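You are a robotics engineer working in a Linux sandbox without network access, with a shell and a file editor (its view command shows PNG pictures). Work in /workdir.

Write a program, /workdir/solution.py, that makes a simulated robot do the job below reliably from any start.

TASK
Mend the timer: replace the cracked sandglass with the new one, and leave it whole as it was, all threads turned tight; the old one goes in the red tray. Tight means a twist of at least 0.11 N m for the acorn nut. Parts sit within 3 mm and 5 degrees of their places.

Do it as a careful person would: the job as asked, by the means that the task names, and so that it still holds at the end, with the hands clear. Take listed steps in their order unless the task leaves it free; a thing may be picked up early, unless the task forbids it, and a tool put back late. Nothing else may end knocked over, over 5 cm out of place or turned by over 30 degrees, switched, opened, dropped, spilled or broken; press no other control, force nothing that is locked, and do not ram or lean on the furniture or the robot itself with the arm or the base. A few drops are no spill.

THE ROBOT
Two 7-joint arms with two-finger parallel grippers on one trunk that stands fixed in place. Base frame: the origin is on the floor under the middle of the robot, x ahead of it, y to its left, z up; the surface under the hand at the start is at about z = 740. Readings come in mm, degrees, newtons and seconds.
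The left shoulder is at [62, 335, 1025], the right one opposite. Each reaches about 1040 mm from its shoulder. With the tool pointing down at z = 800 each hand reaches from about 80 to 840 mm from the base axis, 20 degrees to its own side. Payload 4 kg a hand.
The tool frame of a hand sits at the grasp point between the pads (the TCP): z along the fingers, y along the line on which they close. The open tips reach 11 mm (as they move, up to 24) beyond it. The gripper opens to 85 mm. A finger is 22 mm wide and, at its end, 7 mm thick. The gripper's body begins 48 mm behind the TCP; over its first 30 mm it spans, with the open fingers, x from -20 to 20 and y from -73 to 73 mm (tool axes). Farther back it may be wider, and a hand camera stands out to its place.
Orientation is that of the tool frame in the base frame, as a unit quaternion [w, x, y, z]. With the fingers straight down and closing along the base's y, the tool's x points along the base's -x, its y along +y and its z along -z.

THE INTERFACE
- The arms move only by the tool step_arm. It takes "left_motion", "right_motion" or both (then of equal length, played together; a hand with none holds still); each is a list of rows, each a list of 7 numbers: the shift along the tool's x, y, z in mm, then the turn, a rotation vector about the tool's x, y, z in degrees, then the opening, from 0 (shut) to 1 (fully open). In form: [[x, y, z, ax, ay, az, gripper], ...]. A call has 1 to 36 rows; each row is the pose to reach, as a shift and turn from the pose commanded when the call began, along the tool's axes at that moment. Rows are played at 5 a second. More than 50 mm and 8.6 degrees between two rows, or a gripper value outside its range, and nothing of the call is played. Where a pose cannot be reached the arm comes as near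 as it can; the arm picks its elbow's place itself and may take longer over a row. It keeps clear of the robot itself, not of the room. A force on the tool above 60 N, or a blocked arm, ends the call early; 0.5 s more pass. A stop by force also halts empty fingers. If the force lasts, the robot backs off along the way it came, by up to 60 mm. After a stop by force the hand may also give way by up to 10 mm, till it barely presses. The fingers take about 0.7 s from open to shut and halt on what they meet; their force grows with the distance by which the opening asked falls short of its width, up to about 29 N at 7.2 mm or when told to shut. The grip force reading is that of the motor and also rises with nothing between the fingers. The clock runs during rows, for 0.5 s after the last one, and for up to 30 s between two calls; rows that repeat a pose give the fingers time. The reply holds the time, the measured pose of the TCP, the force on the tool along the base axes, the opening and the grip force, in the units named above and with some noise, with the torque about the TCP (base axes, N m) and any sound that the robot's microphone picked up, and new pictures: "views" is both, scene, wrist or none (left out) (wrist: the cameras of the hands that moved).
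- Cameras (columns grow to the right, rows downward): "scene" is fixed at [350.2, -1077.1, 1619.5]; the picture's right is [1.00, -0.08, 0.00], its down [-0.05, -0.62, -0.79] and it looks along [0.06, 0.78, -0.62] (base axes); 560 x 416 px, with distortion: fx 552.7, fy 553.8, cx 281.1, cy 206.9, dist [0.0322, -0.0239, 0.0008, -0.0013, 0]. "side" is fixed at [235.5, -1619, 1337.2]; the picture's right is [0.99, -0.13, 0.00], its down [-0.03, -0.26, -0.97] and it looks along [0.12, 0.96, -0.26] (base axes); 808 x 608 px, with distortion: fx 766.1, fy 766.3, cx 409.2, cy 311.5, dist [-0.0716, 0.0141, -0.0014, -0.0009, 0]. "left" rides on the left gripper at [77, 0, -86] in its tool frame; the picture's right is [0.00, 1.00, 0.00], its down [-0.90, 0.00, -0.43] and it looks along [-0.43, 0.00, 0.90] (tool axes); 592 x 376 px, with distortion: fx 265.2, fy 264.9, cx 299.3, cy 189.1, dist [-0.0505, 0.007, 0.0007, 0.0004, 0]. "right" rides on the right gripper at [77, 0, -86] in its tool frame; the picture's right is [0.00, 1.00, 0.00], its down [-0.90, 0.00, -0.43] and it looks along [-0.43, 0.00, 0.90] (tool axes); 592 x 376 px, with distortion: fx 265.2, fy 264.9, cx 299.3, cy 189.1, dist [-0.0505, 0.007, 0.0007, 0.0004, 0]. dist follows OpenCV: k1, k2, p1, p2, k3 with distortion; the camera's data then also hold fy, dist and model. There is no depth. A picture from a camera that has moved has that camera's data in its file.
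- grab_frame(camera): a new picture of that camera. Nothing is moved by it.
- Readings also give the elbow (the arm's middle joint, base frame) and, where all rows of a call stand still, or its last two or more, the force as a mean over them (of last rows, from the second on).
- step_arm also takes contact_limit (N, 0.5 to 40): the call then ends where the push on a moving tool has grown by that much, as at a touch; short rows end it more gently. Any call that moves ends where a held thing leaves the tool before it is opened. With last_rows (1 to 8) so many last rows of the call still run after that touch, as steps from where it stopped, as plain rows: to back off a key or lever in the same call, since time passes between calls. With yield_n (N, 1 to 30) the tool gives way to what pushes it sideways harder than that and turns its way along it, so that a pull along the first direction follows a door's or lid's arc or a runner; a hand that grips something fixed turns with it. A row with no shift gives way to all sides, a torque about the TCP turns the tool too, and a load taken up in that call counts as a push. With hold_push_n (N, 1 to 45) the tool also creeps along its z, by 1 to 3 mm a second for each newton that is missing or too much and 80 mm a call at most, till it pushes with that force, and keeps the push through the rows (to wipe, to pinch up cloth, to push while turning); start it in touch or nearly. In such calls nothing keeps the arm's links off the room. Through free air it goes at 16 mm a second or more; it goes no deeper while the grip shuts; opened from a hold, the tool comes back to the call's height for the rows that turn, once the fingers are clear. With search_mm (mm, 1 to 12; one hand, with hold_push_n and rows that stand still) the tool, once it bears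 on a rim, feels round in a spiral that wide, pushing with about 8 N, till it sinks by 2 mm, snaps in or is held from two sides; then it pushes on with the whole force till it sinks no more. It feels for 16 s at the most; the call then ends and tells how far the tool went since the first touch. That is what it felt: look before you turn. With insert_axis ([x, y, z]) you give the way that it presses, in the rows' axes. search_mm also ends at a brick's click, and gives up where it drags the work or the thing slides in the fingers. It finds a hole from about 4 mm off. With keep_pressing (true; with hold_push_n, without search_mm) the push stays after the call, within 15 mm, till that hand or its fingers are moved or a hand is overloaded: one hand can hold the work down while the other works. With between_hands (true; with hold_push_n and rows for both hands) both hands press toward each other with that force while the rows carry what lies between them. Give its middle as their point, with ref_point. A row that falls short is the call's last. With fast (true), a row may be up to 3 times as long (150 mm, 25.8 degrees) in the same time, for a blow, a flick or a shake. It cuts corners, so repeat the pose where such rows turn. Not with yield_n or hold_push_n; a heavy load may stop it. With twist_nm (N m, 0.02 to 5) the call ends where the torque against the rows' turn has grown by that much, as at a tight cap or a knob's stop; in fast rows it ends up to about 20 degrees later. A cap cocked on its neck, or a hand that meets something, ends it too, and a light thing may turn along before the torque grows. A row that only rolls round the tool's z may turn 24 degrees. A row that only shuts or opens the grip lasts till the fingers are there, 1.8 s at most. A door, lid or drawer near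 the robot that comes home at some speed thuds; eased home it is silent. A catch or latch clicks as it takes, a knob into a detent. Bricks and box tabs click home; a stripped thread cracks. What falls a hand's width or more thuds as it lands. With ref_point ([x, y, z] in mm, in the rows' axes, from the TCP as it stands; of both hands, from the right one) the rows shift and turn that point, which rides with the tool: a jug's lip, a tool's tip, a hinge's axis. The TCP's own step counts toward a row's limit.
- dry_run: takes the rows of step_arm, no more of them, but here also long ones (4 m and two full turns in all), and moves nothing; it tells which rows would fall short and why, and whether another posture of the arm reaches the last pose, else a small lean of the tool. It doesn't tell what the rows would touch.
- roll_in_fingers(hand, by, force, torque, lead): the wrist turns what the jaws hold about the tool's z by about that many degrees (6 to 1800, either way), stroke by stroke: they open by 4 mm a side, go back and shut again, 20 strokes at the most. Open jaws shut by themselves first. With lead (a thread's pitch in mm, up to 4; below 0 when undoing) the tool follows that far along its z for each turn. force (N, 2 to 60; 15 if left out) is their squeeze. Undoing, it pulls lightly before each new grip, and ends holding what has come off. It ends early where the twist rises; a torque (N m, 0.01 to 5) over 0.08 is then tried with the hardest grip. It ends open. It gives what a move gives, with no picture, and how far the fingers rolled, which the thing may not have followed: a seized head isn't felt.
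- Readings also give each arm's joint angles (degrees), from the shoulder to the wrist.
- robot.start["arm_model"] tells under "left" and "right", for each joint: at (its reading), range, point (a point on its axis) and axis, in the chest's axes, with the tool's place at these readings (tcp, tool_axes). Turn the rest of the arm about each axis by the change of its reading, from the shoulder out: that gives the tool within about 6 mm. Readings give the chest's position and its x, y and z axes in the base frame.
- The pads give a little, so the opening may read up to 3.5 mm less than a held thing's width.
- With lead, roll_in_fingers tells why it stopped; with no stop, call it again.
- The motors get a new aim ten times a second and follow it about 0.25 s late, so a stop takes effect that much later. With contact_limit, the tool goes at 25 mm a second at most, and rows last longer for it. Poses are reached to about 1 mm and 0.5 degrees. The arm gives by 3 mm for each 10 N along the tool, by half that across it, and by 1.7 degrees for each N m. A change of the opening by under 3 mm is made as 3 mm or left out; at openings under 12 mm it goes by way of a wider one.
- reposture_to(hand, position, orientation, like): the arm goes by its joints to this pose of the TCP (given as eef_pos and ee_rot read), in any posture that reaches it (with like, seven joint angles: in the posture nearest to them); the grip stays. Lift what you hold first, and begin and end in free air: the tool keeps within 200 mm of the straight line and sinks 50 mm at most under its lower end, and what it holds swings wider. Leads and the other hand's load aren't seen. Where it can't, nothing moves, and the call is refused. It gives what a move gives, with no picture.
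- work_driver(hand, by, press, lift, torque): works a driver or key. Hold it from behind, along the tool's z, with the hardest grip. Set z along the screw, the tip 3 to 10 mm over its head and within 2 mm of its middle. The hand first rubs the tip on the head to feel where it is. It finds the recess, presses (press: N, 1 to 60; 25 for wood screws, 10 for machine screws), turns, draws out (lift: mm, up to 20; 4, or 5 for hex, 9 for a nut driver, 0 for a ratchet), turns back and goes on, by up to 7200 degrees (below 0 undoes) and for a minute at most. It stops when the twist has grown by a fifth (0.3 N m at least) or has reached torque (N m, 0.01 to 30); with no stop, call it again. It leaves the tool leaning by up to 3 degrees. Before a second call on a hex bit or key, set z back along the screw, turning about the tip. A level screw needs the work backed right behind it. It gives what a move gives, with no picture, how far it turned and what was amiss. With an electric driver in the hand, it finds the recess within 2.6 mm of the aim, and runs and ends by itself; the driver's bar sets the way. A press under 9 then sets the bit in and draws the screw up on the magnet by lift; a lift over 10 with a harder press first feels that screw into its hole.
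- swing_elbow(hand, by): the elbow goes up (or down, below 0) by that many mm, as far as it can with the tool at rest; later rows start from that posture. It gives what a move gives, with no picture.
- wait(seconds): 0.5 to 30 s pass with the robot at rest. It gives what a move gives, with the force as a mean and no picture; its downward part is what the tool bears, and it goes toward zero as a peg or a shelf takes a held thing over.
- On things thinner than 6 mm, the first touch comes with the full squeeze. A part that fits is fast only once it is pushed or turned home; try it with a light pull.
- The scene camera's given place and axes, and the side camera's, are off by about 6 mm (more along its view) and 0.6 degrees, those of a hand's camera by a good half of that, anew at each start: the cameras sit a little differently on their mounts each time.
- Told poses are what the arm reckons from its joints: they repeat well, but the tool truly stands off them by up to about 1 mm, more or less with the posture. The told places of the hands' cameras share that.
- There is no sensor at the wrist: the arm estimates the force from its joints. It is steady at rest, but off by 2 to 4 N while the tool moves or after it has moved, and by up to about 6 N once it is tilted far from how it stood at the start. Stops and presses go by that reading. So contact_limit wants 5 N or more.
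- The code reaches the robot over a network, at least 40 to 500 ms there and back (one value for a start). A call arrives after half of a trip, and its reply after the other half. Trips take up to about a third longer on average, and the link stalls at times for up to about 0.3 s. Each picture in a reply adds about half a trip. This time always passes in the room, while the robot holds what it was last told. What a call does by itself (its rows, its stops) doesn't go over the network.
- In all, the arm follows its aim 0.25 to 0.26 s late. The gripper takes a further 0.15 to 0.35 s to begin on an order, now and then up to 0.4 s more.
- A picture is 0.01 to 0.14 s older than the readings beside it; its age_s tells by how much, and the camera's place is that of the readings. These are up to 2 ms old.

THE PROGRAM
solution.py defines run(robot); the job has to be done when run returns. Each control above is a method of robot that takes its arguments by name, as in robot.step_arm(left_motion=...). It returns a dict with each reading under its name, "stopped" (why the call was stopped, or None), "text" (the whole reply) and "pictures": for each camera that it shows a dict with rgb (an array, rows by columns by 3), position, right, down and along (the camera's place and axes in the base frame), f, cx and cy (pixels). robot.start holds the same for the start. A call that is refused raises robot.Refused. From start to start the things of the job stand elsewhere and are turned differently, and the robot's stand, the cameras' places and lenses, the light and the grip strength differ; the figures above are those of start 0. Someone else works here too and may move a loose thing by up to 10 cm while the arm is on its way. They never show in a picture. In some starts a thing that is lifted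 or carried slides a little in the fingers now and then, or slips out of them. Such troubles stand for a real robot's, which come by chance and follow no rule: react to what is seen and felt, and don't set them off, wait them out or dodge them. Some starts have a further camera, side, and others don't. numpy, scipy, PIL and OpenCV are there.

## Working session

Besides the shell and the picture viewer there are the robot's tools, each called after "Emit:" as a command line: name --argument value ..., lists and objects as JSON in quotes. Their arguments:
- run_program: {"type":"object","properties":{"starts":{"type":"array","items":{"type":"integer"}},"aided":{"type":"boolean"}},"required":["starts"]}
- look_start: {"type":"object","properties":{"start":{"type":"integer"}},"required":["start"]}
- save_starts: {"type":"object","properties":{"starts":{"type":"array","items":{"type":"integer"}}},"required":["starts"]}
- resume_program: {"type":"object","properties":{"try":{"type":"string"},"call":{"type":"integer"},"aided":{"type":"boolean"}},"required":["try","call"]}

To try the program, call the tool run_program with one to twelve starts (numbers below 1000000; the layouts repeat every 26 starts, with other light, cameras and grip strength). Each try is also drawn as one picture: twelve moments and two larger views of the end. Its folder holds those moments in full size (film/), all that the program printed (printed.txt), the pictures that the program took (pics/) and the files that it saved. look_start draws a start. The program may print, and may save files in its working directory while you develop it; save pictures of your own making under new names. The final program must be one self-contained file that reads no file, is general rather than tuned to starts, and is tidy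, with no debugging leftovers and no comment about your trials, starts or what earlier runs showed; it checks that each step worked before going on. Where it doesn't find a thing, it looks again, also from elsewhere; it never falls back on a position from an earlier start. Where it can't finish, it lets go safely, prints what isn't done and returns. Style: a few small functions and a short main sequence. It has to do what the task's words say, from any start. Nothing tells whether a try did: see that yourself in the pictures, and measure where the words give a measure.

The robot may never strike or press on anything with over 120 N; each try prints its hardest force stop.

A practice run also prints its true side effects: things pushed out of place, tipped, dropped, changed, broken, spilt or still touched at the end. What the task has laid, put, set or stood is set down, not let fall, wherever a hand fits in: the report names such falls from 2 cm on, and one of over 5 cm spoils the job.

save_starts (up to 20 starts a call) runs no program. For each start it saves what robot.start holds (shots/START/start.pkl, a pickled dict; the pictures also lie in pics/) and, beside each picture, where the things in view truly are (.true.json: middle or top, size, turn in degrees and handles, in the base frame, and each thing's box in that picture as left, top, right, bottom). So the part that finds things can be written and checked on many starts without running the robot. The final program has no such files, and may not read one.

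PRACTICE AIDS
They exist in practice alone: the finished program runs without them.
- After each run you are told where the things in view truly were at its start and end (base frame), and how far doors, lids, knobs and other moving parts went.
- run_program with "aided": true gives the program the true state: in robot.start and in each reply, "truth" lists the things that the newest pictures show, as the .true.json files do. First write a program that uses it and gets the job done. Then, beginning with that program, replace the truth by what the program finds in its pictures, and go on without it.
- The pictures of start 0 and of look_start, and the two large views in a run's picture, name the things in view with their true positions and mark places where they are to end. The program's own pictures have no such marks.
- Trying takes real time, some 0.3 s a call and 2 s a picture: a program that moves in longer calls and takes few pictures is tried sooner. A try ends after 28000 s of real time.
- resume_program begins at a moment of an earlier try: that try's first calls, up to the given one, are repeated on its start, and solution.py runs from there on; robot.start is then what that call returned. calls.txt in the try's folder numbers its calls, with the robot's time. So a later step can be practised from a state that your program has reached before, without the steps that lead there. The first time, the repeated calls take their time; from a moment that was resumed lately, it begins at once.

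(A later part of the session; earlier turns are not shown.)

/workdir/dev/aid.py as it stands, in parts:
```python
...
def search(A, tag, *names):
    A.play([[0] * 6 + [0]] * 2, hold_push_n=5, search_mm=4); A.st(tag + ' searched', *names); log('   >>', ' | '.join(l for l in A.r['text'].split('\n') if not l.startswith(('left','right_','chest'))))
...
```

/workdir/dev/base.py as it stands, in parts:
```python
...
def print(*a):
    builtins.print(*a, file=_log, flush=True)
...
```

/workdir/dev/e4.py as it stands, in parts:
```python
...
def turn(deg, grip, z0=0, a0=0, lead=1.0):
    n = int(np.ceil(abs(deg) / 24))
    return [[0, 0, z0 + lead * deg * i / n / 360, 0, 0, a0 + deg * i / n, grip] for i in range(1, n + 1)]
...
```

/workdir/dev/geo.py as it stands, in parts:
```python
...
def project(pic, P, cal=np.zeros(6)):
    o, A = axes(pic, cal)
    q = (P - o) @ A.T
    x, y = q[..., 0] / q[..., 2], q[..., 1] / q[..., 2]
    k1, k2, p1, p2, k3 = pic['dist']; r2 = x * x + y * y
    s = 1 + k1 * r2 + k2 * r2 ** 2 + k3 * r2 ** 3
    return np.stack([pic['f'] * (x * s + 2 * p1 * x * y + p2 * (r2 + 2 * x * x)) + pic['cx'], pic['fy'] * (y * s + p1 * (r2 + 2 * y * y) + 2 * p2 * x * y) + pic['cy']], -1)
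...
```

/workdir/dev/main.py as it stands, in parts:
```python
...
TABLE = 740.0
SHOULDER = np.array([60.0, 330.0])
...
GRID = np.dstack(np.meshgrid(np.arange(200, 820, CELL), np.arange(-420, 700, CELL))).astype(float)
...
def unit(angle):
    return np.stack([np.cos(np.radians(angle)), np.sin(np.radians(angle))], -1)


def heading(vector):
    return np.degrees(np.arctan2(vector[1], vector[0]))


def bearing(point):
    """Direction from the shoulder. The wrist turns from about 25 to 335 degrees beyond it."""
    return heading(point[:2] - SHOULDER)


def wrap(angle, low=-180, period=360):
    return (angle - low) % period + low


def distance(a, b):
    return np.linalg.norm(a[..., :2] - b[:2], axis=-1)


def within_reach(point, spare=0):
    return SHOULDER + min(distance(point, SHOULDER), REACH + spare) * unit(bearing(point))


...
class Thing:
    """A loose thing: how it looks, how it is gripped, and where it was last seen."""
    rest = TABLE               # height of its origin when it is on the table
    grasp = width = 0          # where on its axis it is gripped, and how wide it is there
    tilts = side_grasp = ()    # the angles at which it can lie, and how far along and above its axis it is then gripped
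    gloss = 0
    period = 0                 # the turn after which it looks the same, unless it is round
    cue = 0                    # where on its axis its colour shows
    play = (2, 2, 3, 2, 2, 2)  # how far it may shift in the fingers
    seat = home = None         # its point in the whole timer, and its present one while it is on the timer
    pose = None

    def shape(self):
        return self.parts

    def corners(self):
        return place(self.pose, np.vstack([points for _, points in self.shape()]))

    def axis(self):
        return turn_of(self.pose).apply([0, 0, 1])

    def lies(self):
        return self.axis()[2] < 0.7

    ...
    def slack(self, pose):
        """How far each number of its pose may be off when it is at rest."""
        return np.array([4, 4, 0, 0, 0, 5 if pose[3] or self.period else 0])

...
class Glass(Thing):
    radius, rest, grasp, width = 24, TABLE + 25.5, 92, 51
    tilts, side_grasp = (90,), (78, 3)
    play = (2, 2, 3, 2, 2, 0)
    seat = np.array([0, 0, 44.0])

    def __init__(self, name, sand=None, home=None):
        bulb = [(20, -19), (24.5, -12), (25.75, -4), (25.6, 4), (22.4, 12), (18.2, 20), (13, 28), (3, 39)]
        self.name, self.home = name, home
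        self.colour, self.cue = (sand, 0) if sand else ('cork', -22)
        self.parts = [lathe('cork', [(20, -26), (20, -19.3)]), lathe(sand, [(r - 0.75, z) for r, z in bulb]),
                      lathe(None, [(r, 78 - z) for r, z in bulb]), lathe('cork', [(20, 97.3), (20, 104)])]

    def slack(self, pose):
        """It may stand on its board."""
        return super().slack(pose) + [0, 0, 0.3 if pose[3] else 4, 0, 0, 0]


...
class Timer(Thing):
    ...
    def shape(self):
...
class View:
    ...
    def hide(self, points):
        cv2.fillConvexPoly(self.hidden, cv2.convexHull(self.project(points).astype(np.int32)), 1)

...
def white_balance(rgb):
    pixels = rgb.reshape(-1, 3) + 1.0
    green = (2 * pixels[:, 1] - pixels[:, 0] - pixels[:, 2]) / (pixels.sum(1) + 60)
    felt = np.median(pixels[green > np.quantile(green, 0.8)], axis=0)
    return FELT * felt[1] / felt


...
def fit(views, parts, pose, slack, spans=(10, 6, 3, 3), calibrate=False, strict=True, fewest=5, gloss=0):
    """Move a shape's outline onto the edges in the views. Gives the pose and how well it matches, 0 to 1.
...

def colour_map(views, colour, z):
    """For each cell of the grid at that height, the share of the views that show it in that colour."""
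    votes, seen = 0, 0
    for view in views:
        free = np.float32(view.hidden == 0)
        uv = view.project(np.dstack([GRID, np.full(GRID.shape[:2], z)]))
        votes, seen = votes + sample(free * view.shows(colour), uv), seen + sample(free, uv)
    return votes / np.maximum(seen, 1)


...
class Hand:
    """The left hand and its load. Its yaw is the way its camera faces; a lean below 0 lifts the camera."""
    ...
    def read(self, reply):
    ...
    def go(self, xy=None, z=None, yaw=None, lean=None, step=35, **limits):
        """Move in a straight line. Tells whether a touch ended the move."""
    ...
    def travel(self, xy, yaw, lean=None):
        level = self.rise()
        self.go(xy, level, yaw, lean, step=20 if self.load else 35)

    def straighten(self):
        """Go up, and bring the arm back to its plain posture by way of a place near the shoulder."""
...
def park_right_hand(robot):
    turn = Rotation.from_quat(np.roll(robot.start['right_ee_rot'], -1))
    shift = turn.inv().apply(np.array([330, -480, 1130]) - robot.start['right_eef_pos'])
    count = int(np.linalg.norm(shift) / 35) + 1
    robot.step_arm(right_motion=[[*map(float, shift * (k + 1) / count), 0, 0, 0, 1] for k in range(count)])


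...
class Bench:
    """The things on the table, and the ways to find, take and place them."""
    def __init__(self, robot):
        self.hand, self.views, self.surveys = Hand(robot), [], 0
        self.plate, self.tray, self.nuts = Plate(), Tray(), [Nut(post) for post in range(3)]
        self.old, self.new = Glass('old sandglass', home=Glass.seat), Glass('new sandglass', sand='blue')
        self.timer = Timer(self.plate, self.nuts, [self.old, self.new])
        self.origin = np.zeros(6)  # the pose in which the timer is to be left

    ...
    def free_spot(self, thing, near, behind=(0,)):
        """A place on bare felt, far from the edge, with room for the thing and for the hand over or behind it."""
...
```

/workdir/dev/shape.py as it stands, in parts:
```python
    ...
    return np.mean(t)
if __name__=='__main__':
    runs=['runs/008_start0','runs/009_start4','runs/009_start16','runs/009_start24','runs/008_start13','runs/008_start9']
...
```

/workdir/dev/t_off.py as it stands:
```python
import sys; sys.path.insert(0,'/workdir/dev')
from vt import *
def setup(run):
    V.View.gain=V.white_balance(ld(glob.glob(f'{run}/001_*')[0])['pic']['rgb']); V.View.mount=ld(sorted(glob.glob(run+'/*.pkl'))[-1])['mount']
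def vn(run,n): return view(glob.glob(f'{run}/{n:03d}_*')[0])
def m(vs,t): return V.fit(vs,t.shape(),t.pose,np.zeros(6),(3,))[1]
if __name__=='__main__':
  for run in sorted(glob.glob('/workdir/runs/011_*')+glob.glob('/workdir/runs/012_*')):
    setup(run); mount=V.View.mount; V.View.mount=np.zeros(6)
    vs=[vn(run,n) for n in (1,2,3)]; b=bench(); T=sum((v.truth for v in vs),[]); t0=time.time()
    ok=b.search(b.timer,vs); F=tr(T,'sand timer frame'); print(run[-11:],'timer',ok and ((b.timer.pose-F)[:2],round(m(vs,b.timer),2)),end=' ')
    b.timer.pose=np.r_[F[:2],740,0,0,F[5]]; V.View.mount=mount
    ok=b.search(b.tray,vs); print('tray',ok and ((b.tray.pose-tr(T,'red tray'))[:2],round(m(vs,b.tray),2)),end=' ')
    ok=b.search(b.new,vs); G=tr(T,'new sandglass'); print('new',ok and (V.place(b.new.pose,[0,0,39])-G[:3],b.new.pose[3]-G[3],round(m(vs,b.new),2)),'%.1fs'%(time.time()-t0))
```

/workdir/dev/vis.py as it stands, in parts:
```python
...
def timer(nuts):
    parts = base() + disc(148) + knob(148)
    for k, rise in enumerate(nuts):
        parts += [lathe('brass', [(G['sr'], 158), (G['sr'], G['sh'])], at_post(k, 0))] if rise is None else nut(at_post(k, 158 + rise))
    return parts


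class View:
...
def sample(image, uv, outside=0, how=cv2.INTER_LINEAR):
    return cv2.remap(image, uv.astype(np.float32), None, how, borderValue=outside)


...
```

```bash
cd /workdir && sed -n 680,1000p dev/main.py; cat dev/build.sh; cat dev/plans.py; cat dev/tail.py
```

```text
        hand.grip(thing.width)
        hand.hold(thing)
        hand.look([2, 2, 0, 0, 0, 0] if thing in self.nuts else None)
        hand.go(z=hand.pos[2] + 22, step=2.5)
        return too_high

    def set_up(self, thing):
        """Move a thing into the open. If it lies, stand it up, or else lay it so that this can be done next."""
        hand = self.hand
        turns = range(90, 450, 180 if thing.lies() and thing not in self.nuts else 15)
        rooms = {(turn, lean): min(self.room(thing, facing(turn, 360)(thing), lean), 4 if turn % 90 else 15)
                 for lean in (0, SLANT / 2, SLANT) for turn in turns}
        can_stand = thing.lies() and rooms[90, SLANT] > 0
        turn, lean = (90, SLANT) if can_stand else max(rooms, key=rooms.get)
        self.take(thing, facing(turn, 360), lean)
        if not thing.lies():
            return self.park()
        xy = self.free_spot(thing, np.array([515, 450]), behind=(0, 100, 200))
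        hand.rise()
        hand.go(lean=0)
        hand.travel(xy, 90 if can_stand else bearing(xy) + np.clip(wrap(turn + 180, 0), 60, 300))
        hand.go(lean=lean - 90 * can_stand)
        return self.put_down(xy)

    def approach(self, thing, yaw, lean=0):
        """Go over a thing, having first stood it in the open if it lies or leaves the hand no room."""
        for _ in range(5):
            self.visit(thing, yaw, 0)
            if thing.home is not None or (not thing.lies() and self.room(thing, yaw(thing), lean) > 0):
                return
            self.set_up(thing)
        raise Trouble(f'the {thing.name} does not stand free')

    def fetch(self, thing, yaw, lean=0):
        self.approach(thing, yaw, lean)
        if self.take(thing, yaw, lean) > 3.5:
            raise Trouble(f'the {thing.name} stood higher than it seemed')

    def free_spot(self, thing, near, behind=(0,)):
        """A place on bare felt, far from the edge, with room for the thing and for the hand over or behind it."""
        size = distance(thing.corners(), thing.pose).max() if thing.lies() else thing.radius
        felt = colour_map(self.views, 'felt', TABLE)
        room = depth_in(cv2.medianBlur(np.uint8(felt > 0.3), 3)) - size - 25
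        for other in self.others(thing):
            keep_off = 125 if other.grasp > 50 or thing.grasp > 50 or thing.lies() else thing.radius + 30
            for y in behind:
                room = np.minimum(room, distance(GRID + [0, y], other.pose) - other.radius - keep_off)
        room[(abs(distance(GRID, SHOULDER) - 480) > 120) | (GRID[..., 0] > 620)] = -1
        if room.max() <= 0:
            raise Trouble(f'there is no room for the {thing.name}')
        worth = np.minimum(room, 30) + 0.6 * np.minimum(from_table_edge(felt), 230) - 0.3 * distance(GRID, near)
        if self.new in self.others(thing):  # nothing is carried over the new glass if that can be helped
            way = near[:2] + np.linspace(0, 1, 20)[:, None, None, None] * (GRID - near[:2])
            worth -= 100 * (distance(way, self.new.pose).min(0) < 80)
        return GRID.reshape(-1, 2)[np.where(room > 0, worth, -np.inf).argmax()]

    def put_down(self, where, floor=0):
        """Set the load down at a place or pose."""
        hand, thing = self.hand, self.hand.load
        goal = np.r_[where[:2], thing.rest + floor, where[3:]]
        hand.bring(goal, 40)
        hand.look()
        hand.bring(goal, 14, step=10)
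        for _ in range(2):
            touched = hand.bring(goal, -9, step=1.5, contact_limit=8 if thing is self.timer else 6)
            if thing.pose[2] < goal[2] + 3 or not touched:
                break
        if thing.pose[2] > goal[2] + 12 and thing not in self.nuts:
            raise Trouble(f'something is under the {thing.name}')
        thing.settle(floor)
        hand.release()

    def park(self):
        thing = self.hand.load
        xy = self.free_spot(thing, self.timer.pose)
        self.hand.travel(xy, bearing(xy) + 180)
        self.put_down(xy)

    def seat(self, yaw, depth, tolerance, twist=0):
        """Lower the load by depth into its seat, a nut with a twist onto its thread. The fingers stay shut."""
        hand, timer, thing = self.hand, self.timer, self.hand.load
        point, hides_timer = thing.seat + [0, 0, THREAD * bool(twist)], thing not in self.nuts
        for nudge in (0, 0), (1, 0), (-1, 0), (0, 1), (0, -1):
            self.visit(timer, yaw, aside=120 * hides_timer)
            hand.travel(place(timer.pose, point), yaw(timer))
            for above in depth + 14, depth + 4, depth + 3:
                goal = timer.pose_at(point) + np.r_[1.2 * hand.turn.apply([*nudge, 0]), 0, 0, 0]
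                hand.bring(goal, above, step=20)
                if above > depth + 3:
                    self.spot(timer, firm=hides_timer)
            hand.bring(goal, -3, step=1, contact_limit=6)
            hand.roll(twist, lead=2.5)
            hand.look()
            if thing.pose[2] < place(timer.pose, point)[2] + tolerance:
                hand.load, thing.home = None, point - [0, 0, twist / 360]
                return
            hand.roll(-1.1 * twist, lead=1)
            hand.draw_out(depth + 6)
        raise Trouble(f'the {thing.name} does not go into its place')


# The steps

def calibrate_camera(bench):
    """Find the timer, and learn how the camera sits: roughly from afar, then from four close views."""
    hand, timer, views = bench.hand, bench.timer, []
    View.mount, View.doubt = np.zeros(6), np.array([4, 4, 4, 0.5, 0.5, 0.5])
    hand.straighten()
    bench.seek(timer)
    fit(bench.views, timer.shape(), timer.pose, timer.slack(timer.pose), calibrate=True)
    bench.visit(timer, wrist_at(45))
    middle, way = timer.pose[:2], bearing(timer.pose)
    timer.pose[2] = TABLE
    for wrist, inward, sideways in (45, 20, 0), (135, 20, 50), (225, 40, 0), (315, 20, -50):
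        hand.travel(middle - inward * unit(way) + sideways * unit(way + 90), way + wrist)
        views.append(hand.look())
        timer.pose, _ = fit(views, timer.shape(), timer.pose, [5, 5, 0, 0, 0, 5], (16, 12, 8, 5, 3, 3), True)
    View.doubt = np.zeros(6)
    if min(fit([view], timer.shape(), timer.pose, np.zeros(6), (3,))[1] for view in views) < GOOD:
        raise Trouble('the views of the timer do not agree')
    bench.origin = timer.pose


def find_parts(bench):
    for thing in bench.tray, bench.new:
        if not bench.search(thing, bench.views):
            bench.seek(thing)


def stand_new_glass(bench):
    if bench.new.lies():
        bench.approach(bench.new, facing(90))


def carry_timer(bench, where):
    bench.fetch(bench.timer, facing(30, 60))
    bench.put_down(where)


def draw_timer_near(bench):
    if distance(bench.timer.pose, SHOULDER) > REACH + 8:
        carry_timer(bench, within_reach(bench.timer.pose))


def return_timer(bench):
    """Put it back if it was drawn near, or has crept under the wrist's strokes."""
    bench.visit(bench.timer, wrist_at(180))
    if distance(bench.timer.pose, bench.origin) > 15 or abs(wrap(bench.timer.pose[5] - bench.origin[5])) > 14:
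        carry_timer(bench, bench.origin)


def reach_nut(bench, nut, wrist):
    """Bring the open fingers round a nut on its stud, and measure how high it sits."""
    hand = bench.hand
    hand.asked = 40
    bench.visit(nut, wrist_at(wrist), 0)
    hand.go(nut.pose, nut.grasp_point()[2] + 22)
    if not bench.gauge(nut, bench.spot(nut)):
        hand.lost, nut.home = nut, None
        raise Trouble('the nut is not on its stud')
    if distance(nut.pose, hand.pos) > 8:
        raise Trouble('the hand does not get to the nut')
    hand.asked = 33
    hand.go(nut.pose, nut.grasp_point()[2], step=8)


def centre_on(bench, nut):
    """The light timer is dragged along unless the wrist turns about the nut's own axis."""
    bench.spot(nut)
    if distance(nut.pose, bench.hand.pos) > 6:
        raise Trouble('the nut is not between the fingers')
    for _ in range(2):
        if np.linalg.norm(nut.grasp_point() - bench.hand.pos) > 0.5:
            bench.hand.go(nut.pose, nut.grasp_point()[2], lean=0)


def stroke(hand, nut, angle):
    hand.grip(nut.width)
    hand.roll(angle, lead=1)
    nut.home = nut.home - [0, 0, angle / 360]


def wind_back(hand, angle):
    hand.jaws(33)
    hand.roll(-angle)


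def turn_off(bench, nut):
    """Turn a nut till it is free of its thread, and lift it off."""
    hand = bench.hand
    reach_nut(bench, nut, 180 - STROKE / 2)
    strokes = int(np.ceil((THREAD + 0.1 - nut.rise()) * 360 / STROKE))
    if nut.rise() > THREAD - 1.5:  # a nut that has dropped back onto its stud jams unless it is first turned in
        wind_back(hand, STROKE / 2)
        stroke(hand, nut, STROKE / 2)
        hand.jaws(33)
        strokes = 1
    for left in reversed(range(strokes)):
        centre_on(bench, nut)
        stroke(hand, nut, -STROKE)
        if left:
            wind_back(hand, -STROKE)
    nut.pose = np.r_[hand.pos - [0, 0, nut.grasp], 0, 0, 0]
    hand.hold(nut)
    hand.draw_out(8)


def unscrew(bench, nut):
    if nut.home is None:
        bench.fetch(nut, toward(bench.timer))
    else:
        turn_off(bench, nut)
    bench.park()


def remove_plate(bench):
    bench.fetch(bench.plate, facing(30))
    bench.park()


def discard_old_glass(bench):
    """The hand leans outward, so that it also reaches a far tray."""
    bench.fetch(bench.old, facing(90), lean=-25)
    bench.visit(bench.tray, wrist_at(180), -25)
    bench.put_down(bench.tray.pose, floor=4)
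    bench.spot(bench.tray)
    if distance(bench.old.pose, bench.tray.pose) > 35:
        raise Trouble('the old sandglass is not in the tray')


def insert_new_glass(bench):
    bench.fetch(bench.new, facing(90))
    bench.seat(facing(90), depth=6, tolerance=2.5)
    bench.hand.release()


def replace_plate(bench):
    bench.fetch(bench.plate, facing(30))
    bench.seat(facing(bench.hand.yaw - bench.plate.pose[5]), depth=18, tolerance=2)
    bench.hand.release()


def tighten(bench, nut):
    hand = bench.hand
    centre_on(bench, nut)
    stopped = hand.read(hand.robot.roll_in_fingers(hand='left', by=1080, force=30, torque=TORQUE, lead=1))
    hand.release()
    nut.home = nut.seat
    if 'torque asked' not in (stopped or ''):
        raise Trouble('the nut has not come tight')
    if not bench.gauge(nut, bench.spot(nut)) or nut.rise() > 2.5:
        raise Trouble('the nut is not down on the plate')
    nut.home = nut.seat


def screw_on(bench, nut):
    hand = bench.hand
    if nut.home is None:
        bench.fetch(nut, toward(bench.timer))
        bench.seat(lambda timer: bearing(place(timer.pose, nut.seat)) + 305, depth=2, tolerance=1.5, twist=270)
        wind_back(hand, STROKE)
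    else:
        reach_nut(bench, nut, 180 + STROKE / 2)
        nut.home = nut.home - [0, 0, 1]  # quick strokes must end short of the plate
    while nut.rise() > STROKE / 360 + 0.3:
        centre_on(bench, nut)
        stroke(hand, nut, STROKE)
        wind_back(hand, STROKE)
    tighten(bench, nut)


def let_go(bench):
    """Set down what the hand carries, get the hand clear, and see where a thing that got lost has landed."""
    hand = bench.hand
    if hand.load is bench.timer:
        bench.put_down(bench.timer.pose)
    if not hand.load:
        hand.release()
    hand.straighten()
    if hand.load:
        bench.survey()
        bench.park()
    if hand.lost:
        bench.trace(hand.lost)
        hand.lost = None


def attempt(bench, step, *arguments):
    """Do a step, letting go and starting over after a trouble. Tells whether it worked."""
    for troubles in range(10):
        try:
            if troubles:
                let_go(bench)
            step(bench, *arguments)
            return True
        except (Trouble, bench.hand.robot.Refused) as trouble:
            print(f'{step.__name__}: {trouble}')
    return False


def run(robot):
    View.gain = white_balance(robot.start['pictures']['left']['rgb'])
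    bench = Bench(robot)
    park_right_hand(robot)
    steps = [(calibrate_camera,), (find_parts,), (stand_new_glass,), (draw_timer_near,),
             *((unscrew, nut) for nut in bench.nuts), (remove_plate,), (discard_old_glass,), (insert_new_glass,),
             (replace_plate,), *((screw_on, nut) for nut in bench.nuts), (return_timer,)]
    while steps and attempt(bench, *steps[0]):
        steps.pop(0)
    attempt(bench, let_go)
    left = dict.fromkeys(step.__name__.replace('_', ' ') for step, *_ in steps)
    print('Not done: ' + ', '.join(left) if left else 'The timer is mended.')
#!/bin/bash
cd /workdir; cat dev/main.py dev/tail.py dev/plans.py > solution.py; echo "_UNTIL = '$1'" >> solution.py; python3 -c "import ast;ast.parse(open('solution.py').read())"

_LATE = ('remove_plate', 'discard_old_glass', 'insert_new_glass', 'replace_plate')
_PLANS = {
    0: dict(inject=[dict(step='unscrew', what='nut', when='z>940 and d<60')], skip=(1, 2) + _LATE),
    1: dict(inject=[dict(step='unscrew', what='nut', when='62<d<100')], skip=(1, 2) + _LATE),
    2: dict(inject=[dict(step='screw_on', what='nut', when='d<36 and z>940')], skip=(1, 2) + _LATE),
    3: dict(inject=[dict(step='screw_on', what='nut', when='z>900', at=[505, 330, 785])], skip=(1, 2) + _LATE),
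    8: dict(inject=[dict(step='screw_on', what='nut', when='z>900', at=[505, -90, 790])], skip=(1, 2) + _LATE),
    10: dict(inject=[dict(step='unscrew', what='nut', when='d<45')], skip=(0, ) + _LATE),
    7: dict(inject=[dict(step='insert_new_glass', what='glass', when='z>885')], skip=()),
}


# ---- practice wrapper
import pickle, time, traceback, builtins
np.set_printoptions(precision=1, suppress=True, linewidth=250)
_log, _T0, _S = open('log.txt', 'w'), time.time(), dict(n=0, clock=0, truth=[], step='', inject=[], skip=())
def _say(*a): builtins.print(f'{_S["clock"]:.0f}', *a, file=_log, flush=True)
def print(*a): _say('!!', *a); builtins.print(*a)
_NAMES = {'timer': ('sand timer frame', 83), 'acorn nut': ('acorn nut', .5), 'top plate': ('timer top plate', 16.5), 'old sandglass': ('cracked sandglass', 39), 'new sandglass': ('new sandglass', 39), 'tray': ('red tray', 15)}
def _err(thing):
    name, dz = _NAMES[thing.name]; c = place(thing.pose, [0, 0, dz]); ts = [t for t in _S['truth'] if t['name'] == name and 'centre' in t]
    if not ts: return ''
    t = min(ts, key=lambda t: np.linalg.norm(c - t['centre']))
    return f"err {c - t['centre']} tilt {t['tilt']}" + (f" dyaw {wrap(thing.pose[5] - t['yaw'], -60, 120):.1f}" if thing.period == 120 else '')
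class _Robot:
    def __init__(s, r): s._r, s.start, s.Refused = r, r.start, r.Refused
    def __getattr__(s, k):
        def call(**kw):
            r = getattr(s._r, k)(**kw); _S['clock'] = r.get('clock', _S['clock']); _S['truth'] = r.get('truth', _S['truth']); _S['reply'] = r; _S['j3'] = r['left_joint angles'][2] if 'left_joint angles' in r else _S.get('j3')
            if 'sound' in r['text'].lower() or 'heard' in r['text'].lower(): _say('   SOUND', [l for l in r['text'].split(chr(10)) if 'sound' in l.lower() or 'heard' in l.lower()])
            if k != 'grab_frame' and r.get('stopped'): _say('   stop', r['left_eef_pos'], r['left_force'], r['stopped'][:110], r.get('fingers rolled', ''))
            return r
        return call
_fit = fit
def fit(views, parts, pose, slack, *a, **k):
    r = _fit(views, parts, pose, slack, *a, **k)
    if not _S.get('finding'): _S['match'] = r[1]
    if a[1:] == (True,): _say('mount', (View.mount * [1, 1, 1, 10, 10, 10]), f'{r[1]:.2f}')
    if list(slack) == [0, 0, 3, 0, 0, 0]: _say(f'   zfit {r[0][2] - pose[2]:.2f} m {r[1]:.2f}')
    return r
_locate = locate
def locate(*a, **k):
    r = _locate(*a, **k)
    if not _S.get('finding'): _S['match'] = r[1]
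    return r
_look = Hand.look
def _l(s, *a):
    v = _look(s, *a); _S['n'] += 1
    pickle.dump(dict(pic=v.picture, p=s.pos, R=s.turn.as_matrix(), opening=s.width, truth=_S['truth'], mount=View.mount, load=s.load and (s.load.name, s.load.pose), homes=[t.home for t in (_S['b'].plate, _S['b'].old, _S['b'].new, *_S['b'].nuts)]), open(f'{_S["n"]:03d}_{_S["step"]}.pkl', 'wb'))
    if s.load: _say(f' #{_S["n"]} held', s.load.name, s.load_offset, s.load.pose[2:5], f'm {_S["match"]:.2f}', _err(s.load))
    return v
Hand.look = _l
_spot = Bench.spot
def _s(b, thing, firm=False):
    try: v = _spot(b, thing, firm)
    except Missing: _say(f' #{_S["n"]} MISSING', thing.name, f'm {_S["match"]:.2f}', _err(thing) if thing.home is None else ''); raise
    if thing.home is None: _say(f' #{_S["n"]} spot', thing.name, thing.pose[[0, 1, 2, 5]], f'm {_S["match"]:.2f}', _err(thing), 'hand', b.hand.pos, f'{b.hand.yaw - bearing(b.hand.pos):.0f} {b.hand.lean:.0f}', 'j3', _S.get('j3'))
    return v
Bench.spot = _s
_find = find
def find(views, thing, least=GOOD, floor=0, area=None):
    t0 = time.process_time(); _S['finding'] = True; ok = _find(views, thing, least, floor, area); _S['finding'] = False
    _S['finding'] = True; m = _locate(views, thing, thing.pose, np.zeros(6))[1] if ok else 0; _S['finding'] = False
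    _say(' find', thing.name, len(views), floor, f'>{least:.2f} {time.process_time() - t0:.1f}s', ok, *([thing.pose, f'm {m:.2f}', _err(thing)] if ok else [])); return ok
_take = Bench.take
def _ta(b, thing, yaw, lean): _say(' take', thing.name, f'wrist {yaw(thing) - bearing(thing.pose):.0f} lean {lean} lies {thing.lies()}'); return _take(b, thing, yaw, lean)
Bench.take = _ta
_play = Hand.play
def _p(s, rows, **limits):
    for inj in _S['inject']:
        if s.load and inj['step'] == _S['step'] and inj['what'] in s.load.name and s.asked < 5:
            path = s.pos + s.turn.apply(np.array(rows, float)[:, :3]); d = distance(path, _S['b'].timer.pose); up = np.diff(np.r_[s.pos[2], path[:, 2]])
            hit = [k for k in range(len(rows)) if eval(inj['when'], dict(z=path[k, 2], d=d[k], up=up[k], k=k, lean=s.lean))]
            if hit:
                _S['inject'].remove(inj); k = hit[0]; _say('INJECT', inj, path[k]); w = min(s.width + 9, 85) / 85
                if 'at' in inj: s.travel(np.array(inj['at'][:2]), bearing(np.array(inj['at'])) + 180); s.go(z=inj['at'][2]); rows, k = [[0] * 6], 0
                part = [[*map(float, r), 0 if j < k else w] for j, r in enumerate(rows[:k + 3])]
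                s.read(s.robot.step_arm(left_motion=part + [part[-1]] * 4)); s.read(s.robot.wait(seconds=1.5))
                s.lost, s.load = s.load, None; s.asked = s.width
                _say('   landed', [(t['name'], t['centre'], t['tilt']) for t in _S['truth'] if 'centre' in t and _NAMES[s.lost.name][0] == t['name']])
                raise Trouble('injected slip')
    return _play(s, rows, **limits)
Hand.play = _p
_go = Hand.go
def _g(s, xy=None, z=None, yaw=None, lean=None, **k):
    r = _go(s, xy, z, yaw, lean, **k)
    if not r and ((xy is not None and distance(s.pos, np.array(xy)) > 4) or (z is not None and abs(z - s.pos[2]) > 6) or (yaw is not None and abs(yaw - s.yaw) > 3)):
        _say('   SHORT', None if xy is None else np.array(xy[:2]), z, yaw, lean, 'at', s.pos, f'{s.yaw:.0f} {s.lean:.0f}', _S['reply']['left_joint angles'])
    return r
Hand.go = _g
_attempt = attempt
class _Stop(Exception): pass
def attempt(bench, step, *a):
    if step.__name__ == _UNTIL: raise _Stop
    if step.__name__ in _S['skip'] or (a and bench.nuts.index(a[0]) in _S['skip']): return True
    _S['b'], _S['step'] = bench, step.__name__; _say('==', step.__name__, round(time.time() - _T0)); return _attempt(bench, step, *a)
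_run = run
def run(robot):
    import os, re; key = int(re.search(r'start(\d+)', os.getcwd())[1])
    if key in _PLANS: _S.update(_PLANS[key]); _say(_PLANS[key])
    try: _run(_Robot(robot))
    except _Stop: pass
    except Exception: _say(traceback.format_exc()); builtins.print('CRASH', traceback.format_exc()[-300:])
```

```bash
cd /workdir && ls runs | tail -30; ls runs/021_start124 | head; cat runs/021_start124/printed.txt; cat runs/021_start120/printed.txt; cat dev/pm.py; python3 dev/pm.py 021_start120 465 490
```

```text
019_start24
019_start3
019_start30
019_start44
019_start73
020_start106
020_start107
020_start108
020_start109
020_start110
020_start111
020_start112
020_start113
020_start114
020_start115
020_start116
020_start117
021_start118
021_start119
021_start120
021_start121
021_start122
021_start123
021_start124
021_start125
021_start126
021_start127
021_start128
021_start129
022_start124
calls.txt
film
film.png
pics
printed.txt
solution.py
discard_old_glass: the old sandglass slipped out of the fingers
discard_old_glass: something is under the old sandglass
discard_old_glass: there is no room for the old sandglass
discard_old_glass: there is no room for the old sandglass
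discard_old_glass: there is no room for the old sandglass
discard_old_glass: there is no room for the old sandglass
discard_old_glass: there is no room for the old sandglass
discard_old_glass: there is no room for the old sandglass
discard_old_glass: there is no room for the old sandglass
discard_old_glass: there is no room for the old sandglass
let_go: there is no room for the old sandglass
let_go: there is no room for the old sandglass
let_go: there is no room for the old sandglass
let_go: the old sandglass slipped out of the fingers
Not done: discard old glass, insert new glass, replace plate, screw on, return timer
screw_on: the timer is not where it was
The timer is mended.
import sys,cv2,numpy as np,glob
run=sys.argv[1]; lo,hi=int(sys.argv[2]),int(sys.argv[3]); cols=int(sys.argv[4]) if len(sys.argv)>4 else 4
ims=[]
for f in sorted(glob.glob(f'/workdir/runs/{run}/pics/*_left.png')):
    n=int(f.split('/')[-1].split('_')[0])
    if lo<=n<=hi:
        im=cv2.resize(cv2.imread(f),None,fx=3/cols,fy=3/cols,interpolation=cv2.INTER_AREA); cv2.putText(im,str(n),(4,20),0,.7,(0,255,255),2); ims.append(im)
while len(ims)%cols: ims.append(ims[0]*0)
cv2.imwrite('/tmp/m.png',np.vstack([np.hstack(ims[i:i+cols]) for i in range(0,len(ims),cols)]))
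```

View /tmp/m.png

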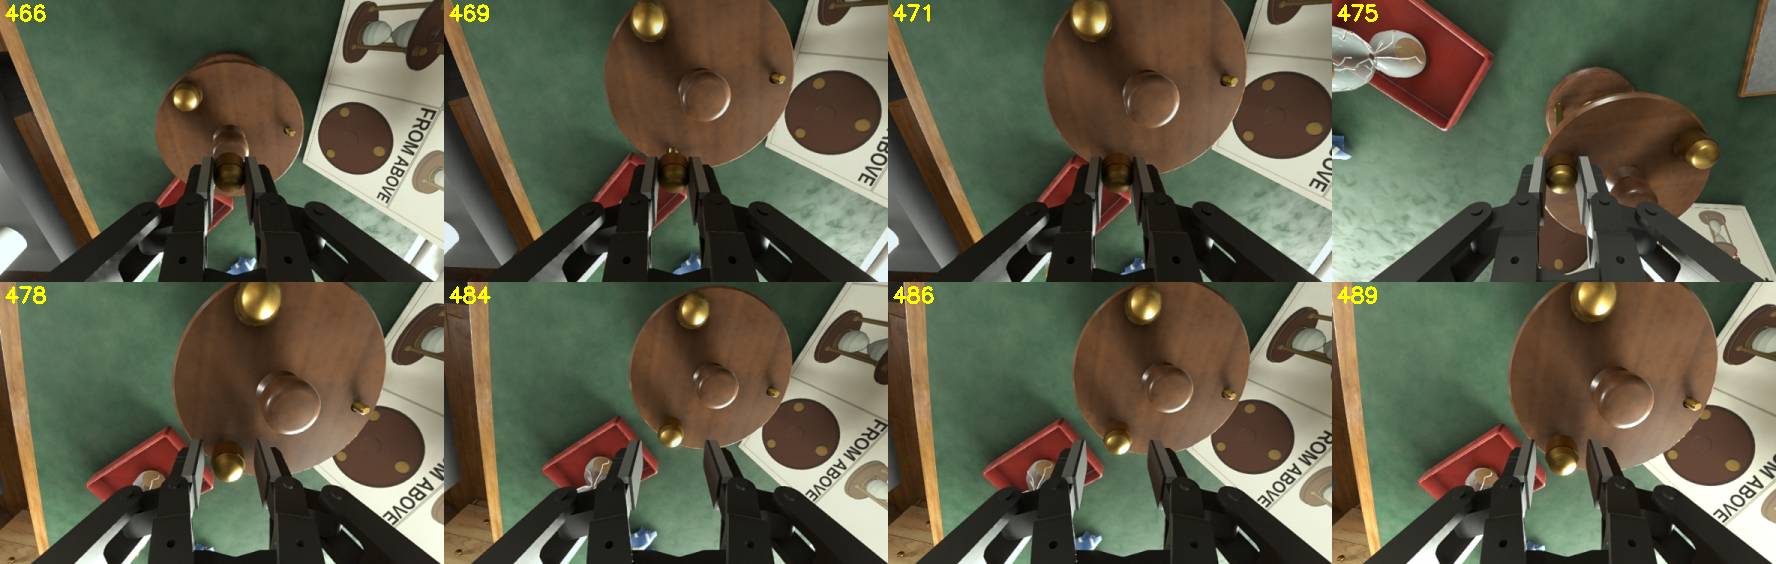

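```bash
cd /workdir && ls -la runs/022_start124 | head -30; cat runs/022_start124/printed.txt; cat runs/022_start124/log.txt | head -60; ls runs | wc -l; ls runs/020_start106 | head
```

```text
total 1556
drwxr-xr-x   3 agent agent    4096 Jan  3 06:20 .
drwxr-xr-x 141 agent agent    4096 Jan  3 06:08 ..
-rw-r--r--   1 agent agent    6012 Jan  1  1970 calls.txt
drwxr-xr-x   2 agent agent    4096 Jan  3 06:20 film
-rw-r--r--   1 agent agent 1515983 Jan  1  1970 film.png
-rw-r--r--   1 agent agent     654 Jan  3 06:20 printed.txt
-rw-r--r--   1 agent agent   45145 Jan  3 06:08 solution.py
start 601.7 [486.6, 687.6, 980.4] [0.6, -3.4, -0.3] [-57.1, 64.5, -28.7, 24.7, -2.4, 117.7, 127.5] [261.1, 651.0, 1208.0] 90 -36 None
  603.2 [486.5, 688.4, 953.8] [1.4, -3.5, -0.8] [-57.8, 64.7, -28.4, 29.4, -1.7, 113.2, 128.7] [256.9, 654.1, 1207.0] 90 -36 None
  607.0 [487.0, 687.9, 931.8] [0.9, -1.9, -0.8] [-58.3, 65.2, -28.2, 32.5, -1.4, 109.8, 129.6] [255.0, 657.2, 1203.9] 90 -36 None
  608.1 [487.1, 687.9, 931.6] [0.9, -1.9, -0.7] [-58.3, 65.2, -28.2, 32.5, -1.4, 109.8, 129.6] [255.0, 657.2, 1203.9] 90 -36 None
  609.2 [487.0, 687.9, 931.7] [0.9, -1.9, -0.8] [-58.3, 65.2, -28.2, 32.5, -1.4, 109.8, 129.6] [255.0, 657.2, 1203.9] 90 -36 None
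139cat: runs/022_start124/log.txt: No such file or directory
```

```bash
cd /workdir && ls runs/021_start124/pics | head -20; cat runs/021_start124/pics/$(ls runs/021_start124/pics | grep left.json | sed -n 2p); head -20 runs/021_start124/calls.txt; cat dev/t_park.py | head -50; ls shots | head -40
```

```text
000_left.json
000_left.png
000_right.json
000_right.png
000_scene.json
000_scene.png
000_side.json
000_side.png
007_left.json
007_left.png
009_left.json
009_left.png
012_left.json
012_left.png
015_left.json
015_left.png
017_left.json
017_left.png
020_left.json
020_left.png
{"position": [322.6, -108.3, 1216.3], "right": [0.0048, 1.0, 0.0002], "down": [0.904, -0.0044, 0.4276], "along": [0.4276, -0.0019, -0.904], "f": 265.2, "cx": 299.3, "cy": 189.1, "fy": 264.9, "dist": [-0.0505, 0.007, 0.0007, 0.0004, 0], "model": "radial", "age_s": 0.086}1 3.4 s step_arm
2 8.3 s step_arm
3 10.2 s reposture_to
4 15.3 s step_arm
5 15.5 s grab_frame
6 19.0 s step_arm
7 19.2 s grab_frame
8 21.7 s step_arm
9 21.9 s grab_frame
10 31.3 s step_arm
11 31.5 s grab_frame
12 32.7 s step_arm
13 32.9 s grab_frame
14 36.5 s step_arm
15 36.7 s grab_frame
16 40.3 s step_arm
17 40.5 s grab_frame
18 44.2 s step_arm
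19 44.4 s grab_frame
20 50.7 s step_arm
from t_off import *
ims=[]
for run in sorted(glob.glob('/workdir/runs/014_*')):
    setup(run); vs=[vn(run,n) for n in (1,2,3)]; b=bench(); b.views=vs; T=sum((v.truth for v in vs),[]); F=tr(T,'sand timer frame'); b.timer.pose=np.r_[F[:2],740,0,0,F[5]]
    b.search(b.tray,vs); b.search(b.new,vs)
    felt=V.colour_map(vs,'felt',740); im=np.dstack([felt*80,felt*160,np.minimum(V.from_table_edge(felt),250)*.5]).astype(np.uint8); im=cv2.resize(im,None,fx=2,fy=2)
    def dot(p,r,c): cv2.circle(im,(int((p[0]-200)/2),int((p[1]+420)/2)),int(r/2),c,2)
    if b.new.lies():
        rooms={(t,l):round(b.room(b.new,V.facing(t,360)(b.new),l)) for l in (0,30) for t in (90,270)}; print(run[-2:],rooms)
        if rooms[90,30]<=0: dot(b.free_spot(b.new,b.timer.pose),106,(255,0,255))
        b.new.pose=np.r_[b.free_spot(b.new,np.array([515,450]),(0,100,200)),765.5,0,0,0]
    if V.distance(b.timer.pose,V.SHOULDER)>V.REACH+8: b.timer.pose[:2]=V.SHOULDER+V.REACH*V.unit(V.bearing(b.timer.pose))
    dot(b.new.pose,26,(255,128,0)); dot(b.timer.pose,66,(0,128,255))
    for t in (*b.nuts,b.plate):
        t.home=None; t.pose=np.r_[0,0,t.rest,0,0,0.]; t.pose[:2]=b.free_spot(t,b.timer.pose); dot(t.pose,t.radius,(0,255,255))
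    cv2.putText(im,run[-2:],(5,20),0,.6,(255,255,255)); ims.append(im)
show(ims,6)
0
1
10
11
12
13
14
15
16
17
18
19
2
20
21
22
23
24
25
3
4
5
6
7
8
9
```

```bash
cd /workdir/dev && cat > t_room2.py <<'E'
import sys,glob,json,cv2,pickle,numpy as np,importlib,os
V=importlib.import_module(sys.argv[1] if len(sys.argv)>1 else 'main')
from scipy.spatial.transform import Rotation as R
def load(f):
    j=json.load(open(f[:-3]+'json')); j={k:np.array(v) if isinstance(v,list) else v for k,v in j.items()}; j['rgb']=cv2.imread(f)[...,::-1].copy(); return j
def view(f):
    p=load(f); C=np.array([p['right'],p['down'],p['along']]).T; M=np.array([[0,1,0],[-.904,0,-.4276],[-.4276,0,.904]]).T
    t=R.from_matrix(C@M.T); return V.View(p,p['position']-t.apply([77,0,-86]),t,85)
class H: load=None
def bench():
    V.Hand=lambda r:H(); return V.Bench(None)
def prep(run):
    fs=sorted(glob.glob(run+'/pics/*_left.png')); V.View.gain=V.white_balance(load(fs[0])['rgb']); b=bench(); b.views=[view(f) for f in fs[1:4]]
    c='/tmp/prep_'+run.split('/')[-1]+'.pkl'
    if hasattr(b,'felt'): b.felt=V.colour_map(b.views,'felt',740)
    if os.path.exists(c):
        b.timer.pose,b.tray.pose,b.new.pose=pickle.load(open(c,'rb'))
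        for v in b.views: v.hide(b.timer.corners())
    else:
        V.View.mount,V.View.doubt=np.zeros(6),np.array([4,4,4,.5,.5,.5]); b.search(b.timer,b.views); V.fit(b.views,b.timer.shape(),b.timer.pose,b.timer.slack(b.timer.pose),calibrate=True); V.View.doubt=np.zeros(6)
        b.search(b.tray,b.views); b.search(b.new,b.views); pickle.dump((b.timer.pose,b.tray.pose,b.new.pose),open(c,'wb'))
    return b
def top(b):
    acc=0;n=0
    for v in b.views:
        G=cv2.resize(V.GRID,None,fx=2,fy=2); uv=v.project(np.dstack([G,np.full(G.shape[:2],740)])); fr=V.sample(np.float32(v.hidden==0),uv)[...,None]; acc=acc+fr*V.sample(v.rgb,uv); n=n+fr
    return np.ascontiguousarray(np.clip(acc/np.maximum(n,1e-3),0,255).astype(np.uint8)[...,::-1])
if __name__=='__main__':
  ims=[]
  for run in sorted(glob.glob('/workdir/runs/021_*')):
    b=prep(run); im=top(b)
    def dot(p,r,c): cv2.circle(im,(int((p[0]-200)/2),int((p[1]+420)/2)),int(r/2),c,2)
    if b.new.lies(): b.new.pose=np.r_[b.free_spot(b.new,np.array([515,450]),(0,100,200)),765.5,0,0,0]
    b.timer.pose[:2]=V.within_reach(b.timer.pose)
    dot(b.new.pose,26,(255,128,0)); dot(b.timer.pose,66,(0,128,255))
    for t in (*b.nuts,b.plate):
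        t.home=None; t.pose=np.r_[0,0,t.rest,0,0,0.]; t.pose[:2]=b.free_spot(t,b.timer.pose); dot(t.pose,t.radius,(0,255,255))
    b.old.home=None; b.old.pose=np.r_[0,0,765.5,90,0,0]
    try: dot(b.free_spot(b.old,np.array([515,450]),(0,100,200)),26,(255,0,255))
    except V.Trouble as e: print(run,e)
    dot(V.SHOULDER-[0,270],680,(255,255,255))
    cv2.putText(im,run[-3:],(5,20),0,.6,(255,255,255)); ims.append(im)
  cv2.imwrite('/tmp/m.png',np.vstack([np.hstack(ims[i:i+6]) for i in (0,6)]))
E
python3 t_room2.py main_v7
```

```text
/workdir/runs/021_start123 there is no room for the old sandglass
/workdir/runs/021_start129 there is no room for the old sandglass
```

View /tmp/m.png

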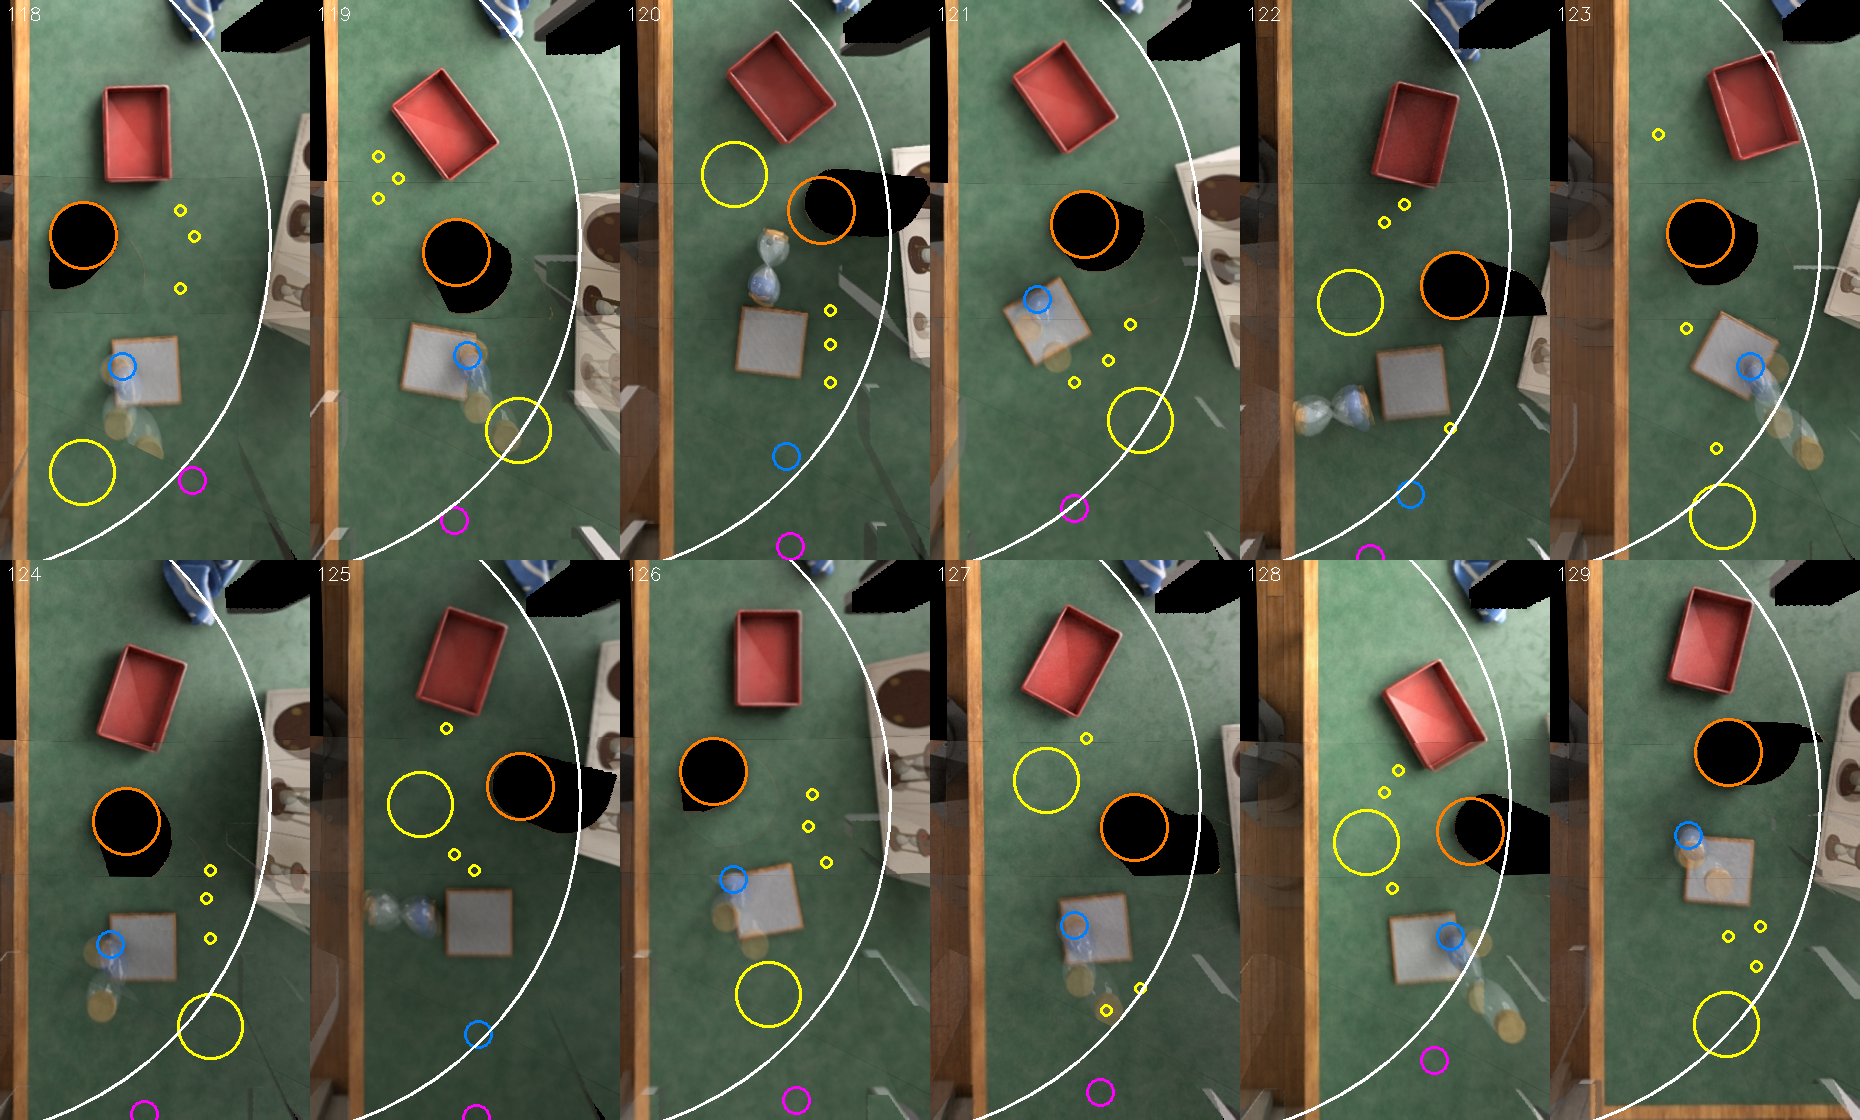

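```bash
cd /workdir && python3 - <<'E'
s=open('dev/main.py').read()
def rep(a,b):
    global s
    assert s.count(a)==1,(a,s.count(a)); s=s.replace(a,b)
rep("""    cue = 0                    # where on its axis its colour shows
""","""    cue = middle = 0           # where on its axis its colour shows, and where its middle is
""")
rep("""    tilts, side_grasp = (90,), (78, 3)
""","""    tilts, side_grasp, middle = (90,), (78, 3), 39
""")
rep("""    return heading(point[:2] - SHOULDER)
""","""    return heading(np.moveaxis(point[..., :2] - SHOULDER, -1, 0))
""")
rep('''def colour_map(views, colour, z):
''','''def colour_map(views, colour, z, unseen=0):
''')
rep("""    return votes / np.maximum(seen, 1)
""","""    return votes / np.maximum(seen, 1) + unseen * np.maximum(1 - seen, 0)
""")
rep("""        self.hand, self.views, self.surveys = Hand(robot), [], 0
""","""        self.hand, self.views, self.surveys, self.felt = Hand(robot), [], 0, 0
""")
rep("""        hand.travel(xy, 90 if can_stand else bearing(xy) + np.clip(wrap(turn + 180, 0), 60, 300))
""","""        hand.travel(xy, bearing(xy) + (90 if can_stand else np.clip(wrap(turn + 180, 0), 60, 300)))
""")
rep("""        size = distance(thing.corners(), thing.pose).max() if thing.lies() else thing.radius
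        felt = colour_map(self.views, 'felt', TABLE)
""","""        size, backward = thing.radius + thing.middle * thing.lies(), unit(bearing(GRID) + 90)
        felt = self.felt = colour_map(self.views, 'felt', TABLE, unseen=self.felt)
""")
rep("""            keep_off = 125 if other.grasp > 50 or thing.grasp > 50 or thing.lies() else thing.radius + 30
            for y in behind:
                room = np.minimum(room, distance(GRID + [0, y], other.pose) - other.radius - keep_off)
        room[(abs(distance(GRID, SHOULDER) - 480) > 120) | (GRID[..., 0] > 620)] = -1
        if room.max() <= 0:
""","""            keep_off = 125 if other.grasp > 50 else max(size + 30, 80 * thing.lies())
            for back in behind:
                room = np.minimum(room, distance(GRID + back * backward, other.pose) - other.radius - keep_off)
        room[(abs(distance(GRID, SHOULDER) - 480) > 120) | (GRID[..., 0] > 620)] = -np.inf
        if room.max() < -20:
""")
rep("""np.where(room > 0, worth, -np.inf)""","""np.where(room >= min(room.max(), 0), worth, -np.inf)""")
rep("""        goal = np.r_[where[:2], thing.rest + floor, where[3:]]
""","""        goal = np.r_[where[:2] - thing.lies() * thing.middle * thing.axis()[:2], thing.rest + floor, where[3:]]
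""")
open('dev/main.py','w').write(s)
E
cd dev && sed -i 's/    dot(V.SHOULDER-\[0,270\],680,(255,255,255))/    b.old.home=np.zeros(3); b.plate.home=np.zeros(3); b.new.home=np.zeros(3); n=b.nuts[0]; n.pose=np.r_[0,0,750,90,0,0.]; dot(b.free_spot(n,np.array([515,450]),(0,100,200)),11,(255,255,255))/' t_room2.py && python3 t_room2.py main
cat main.py > ../solution.py; cat >> ../solution.py <<'E'

def run(robot):
    import os, re
    key = int(re.search(r'start(\d+)', os.getcwd())[1])
    np.set_printoptions(precision=0, suppress=True, linewidth=200)
    hand = Hand(robot); park_right_hand(robot); hand.straighten()
    r = {20: 362, 21: 480, 22: 598}[key]
    for b in (-60, -35, -10, 15, 30, 45):
        xy = SHOULDER + r * unit(b)
        hand.go(xy, 1010, b + 90, 0); hand.go(lean=-60)
        out = []
        for z in 850, 760:
            d = hand.turn.inv().apply([0, 0, z - hand.pos[2]])
            t = robot.dry_run(left_motion=[[*map(float, d * k / 8), 0, 0, 0, 1] for k in range(1, 9)])['text']
            out.append(t[:60])
        j = robot.wait(seconds=.5)
        print(r, b, 'off %.0f lean %.0f' % (distance(hand.pos, xy), hand.lean), np.array(j['left_joint angles']), np.array(j['left_elbow']), out[0] == out[1], out[1])
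        hand.go(lean=0)
E
```

```text
(no output)
```

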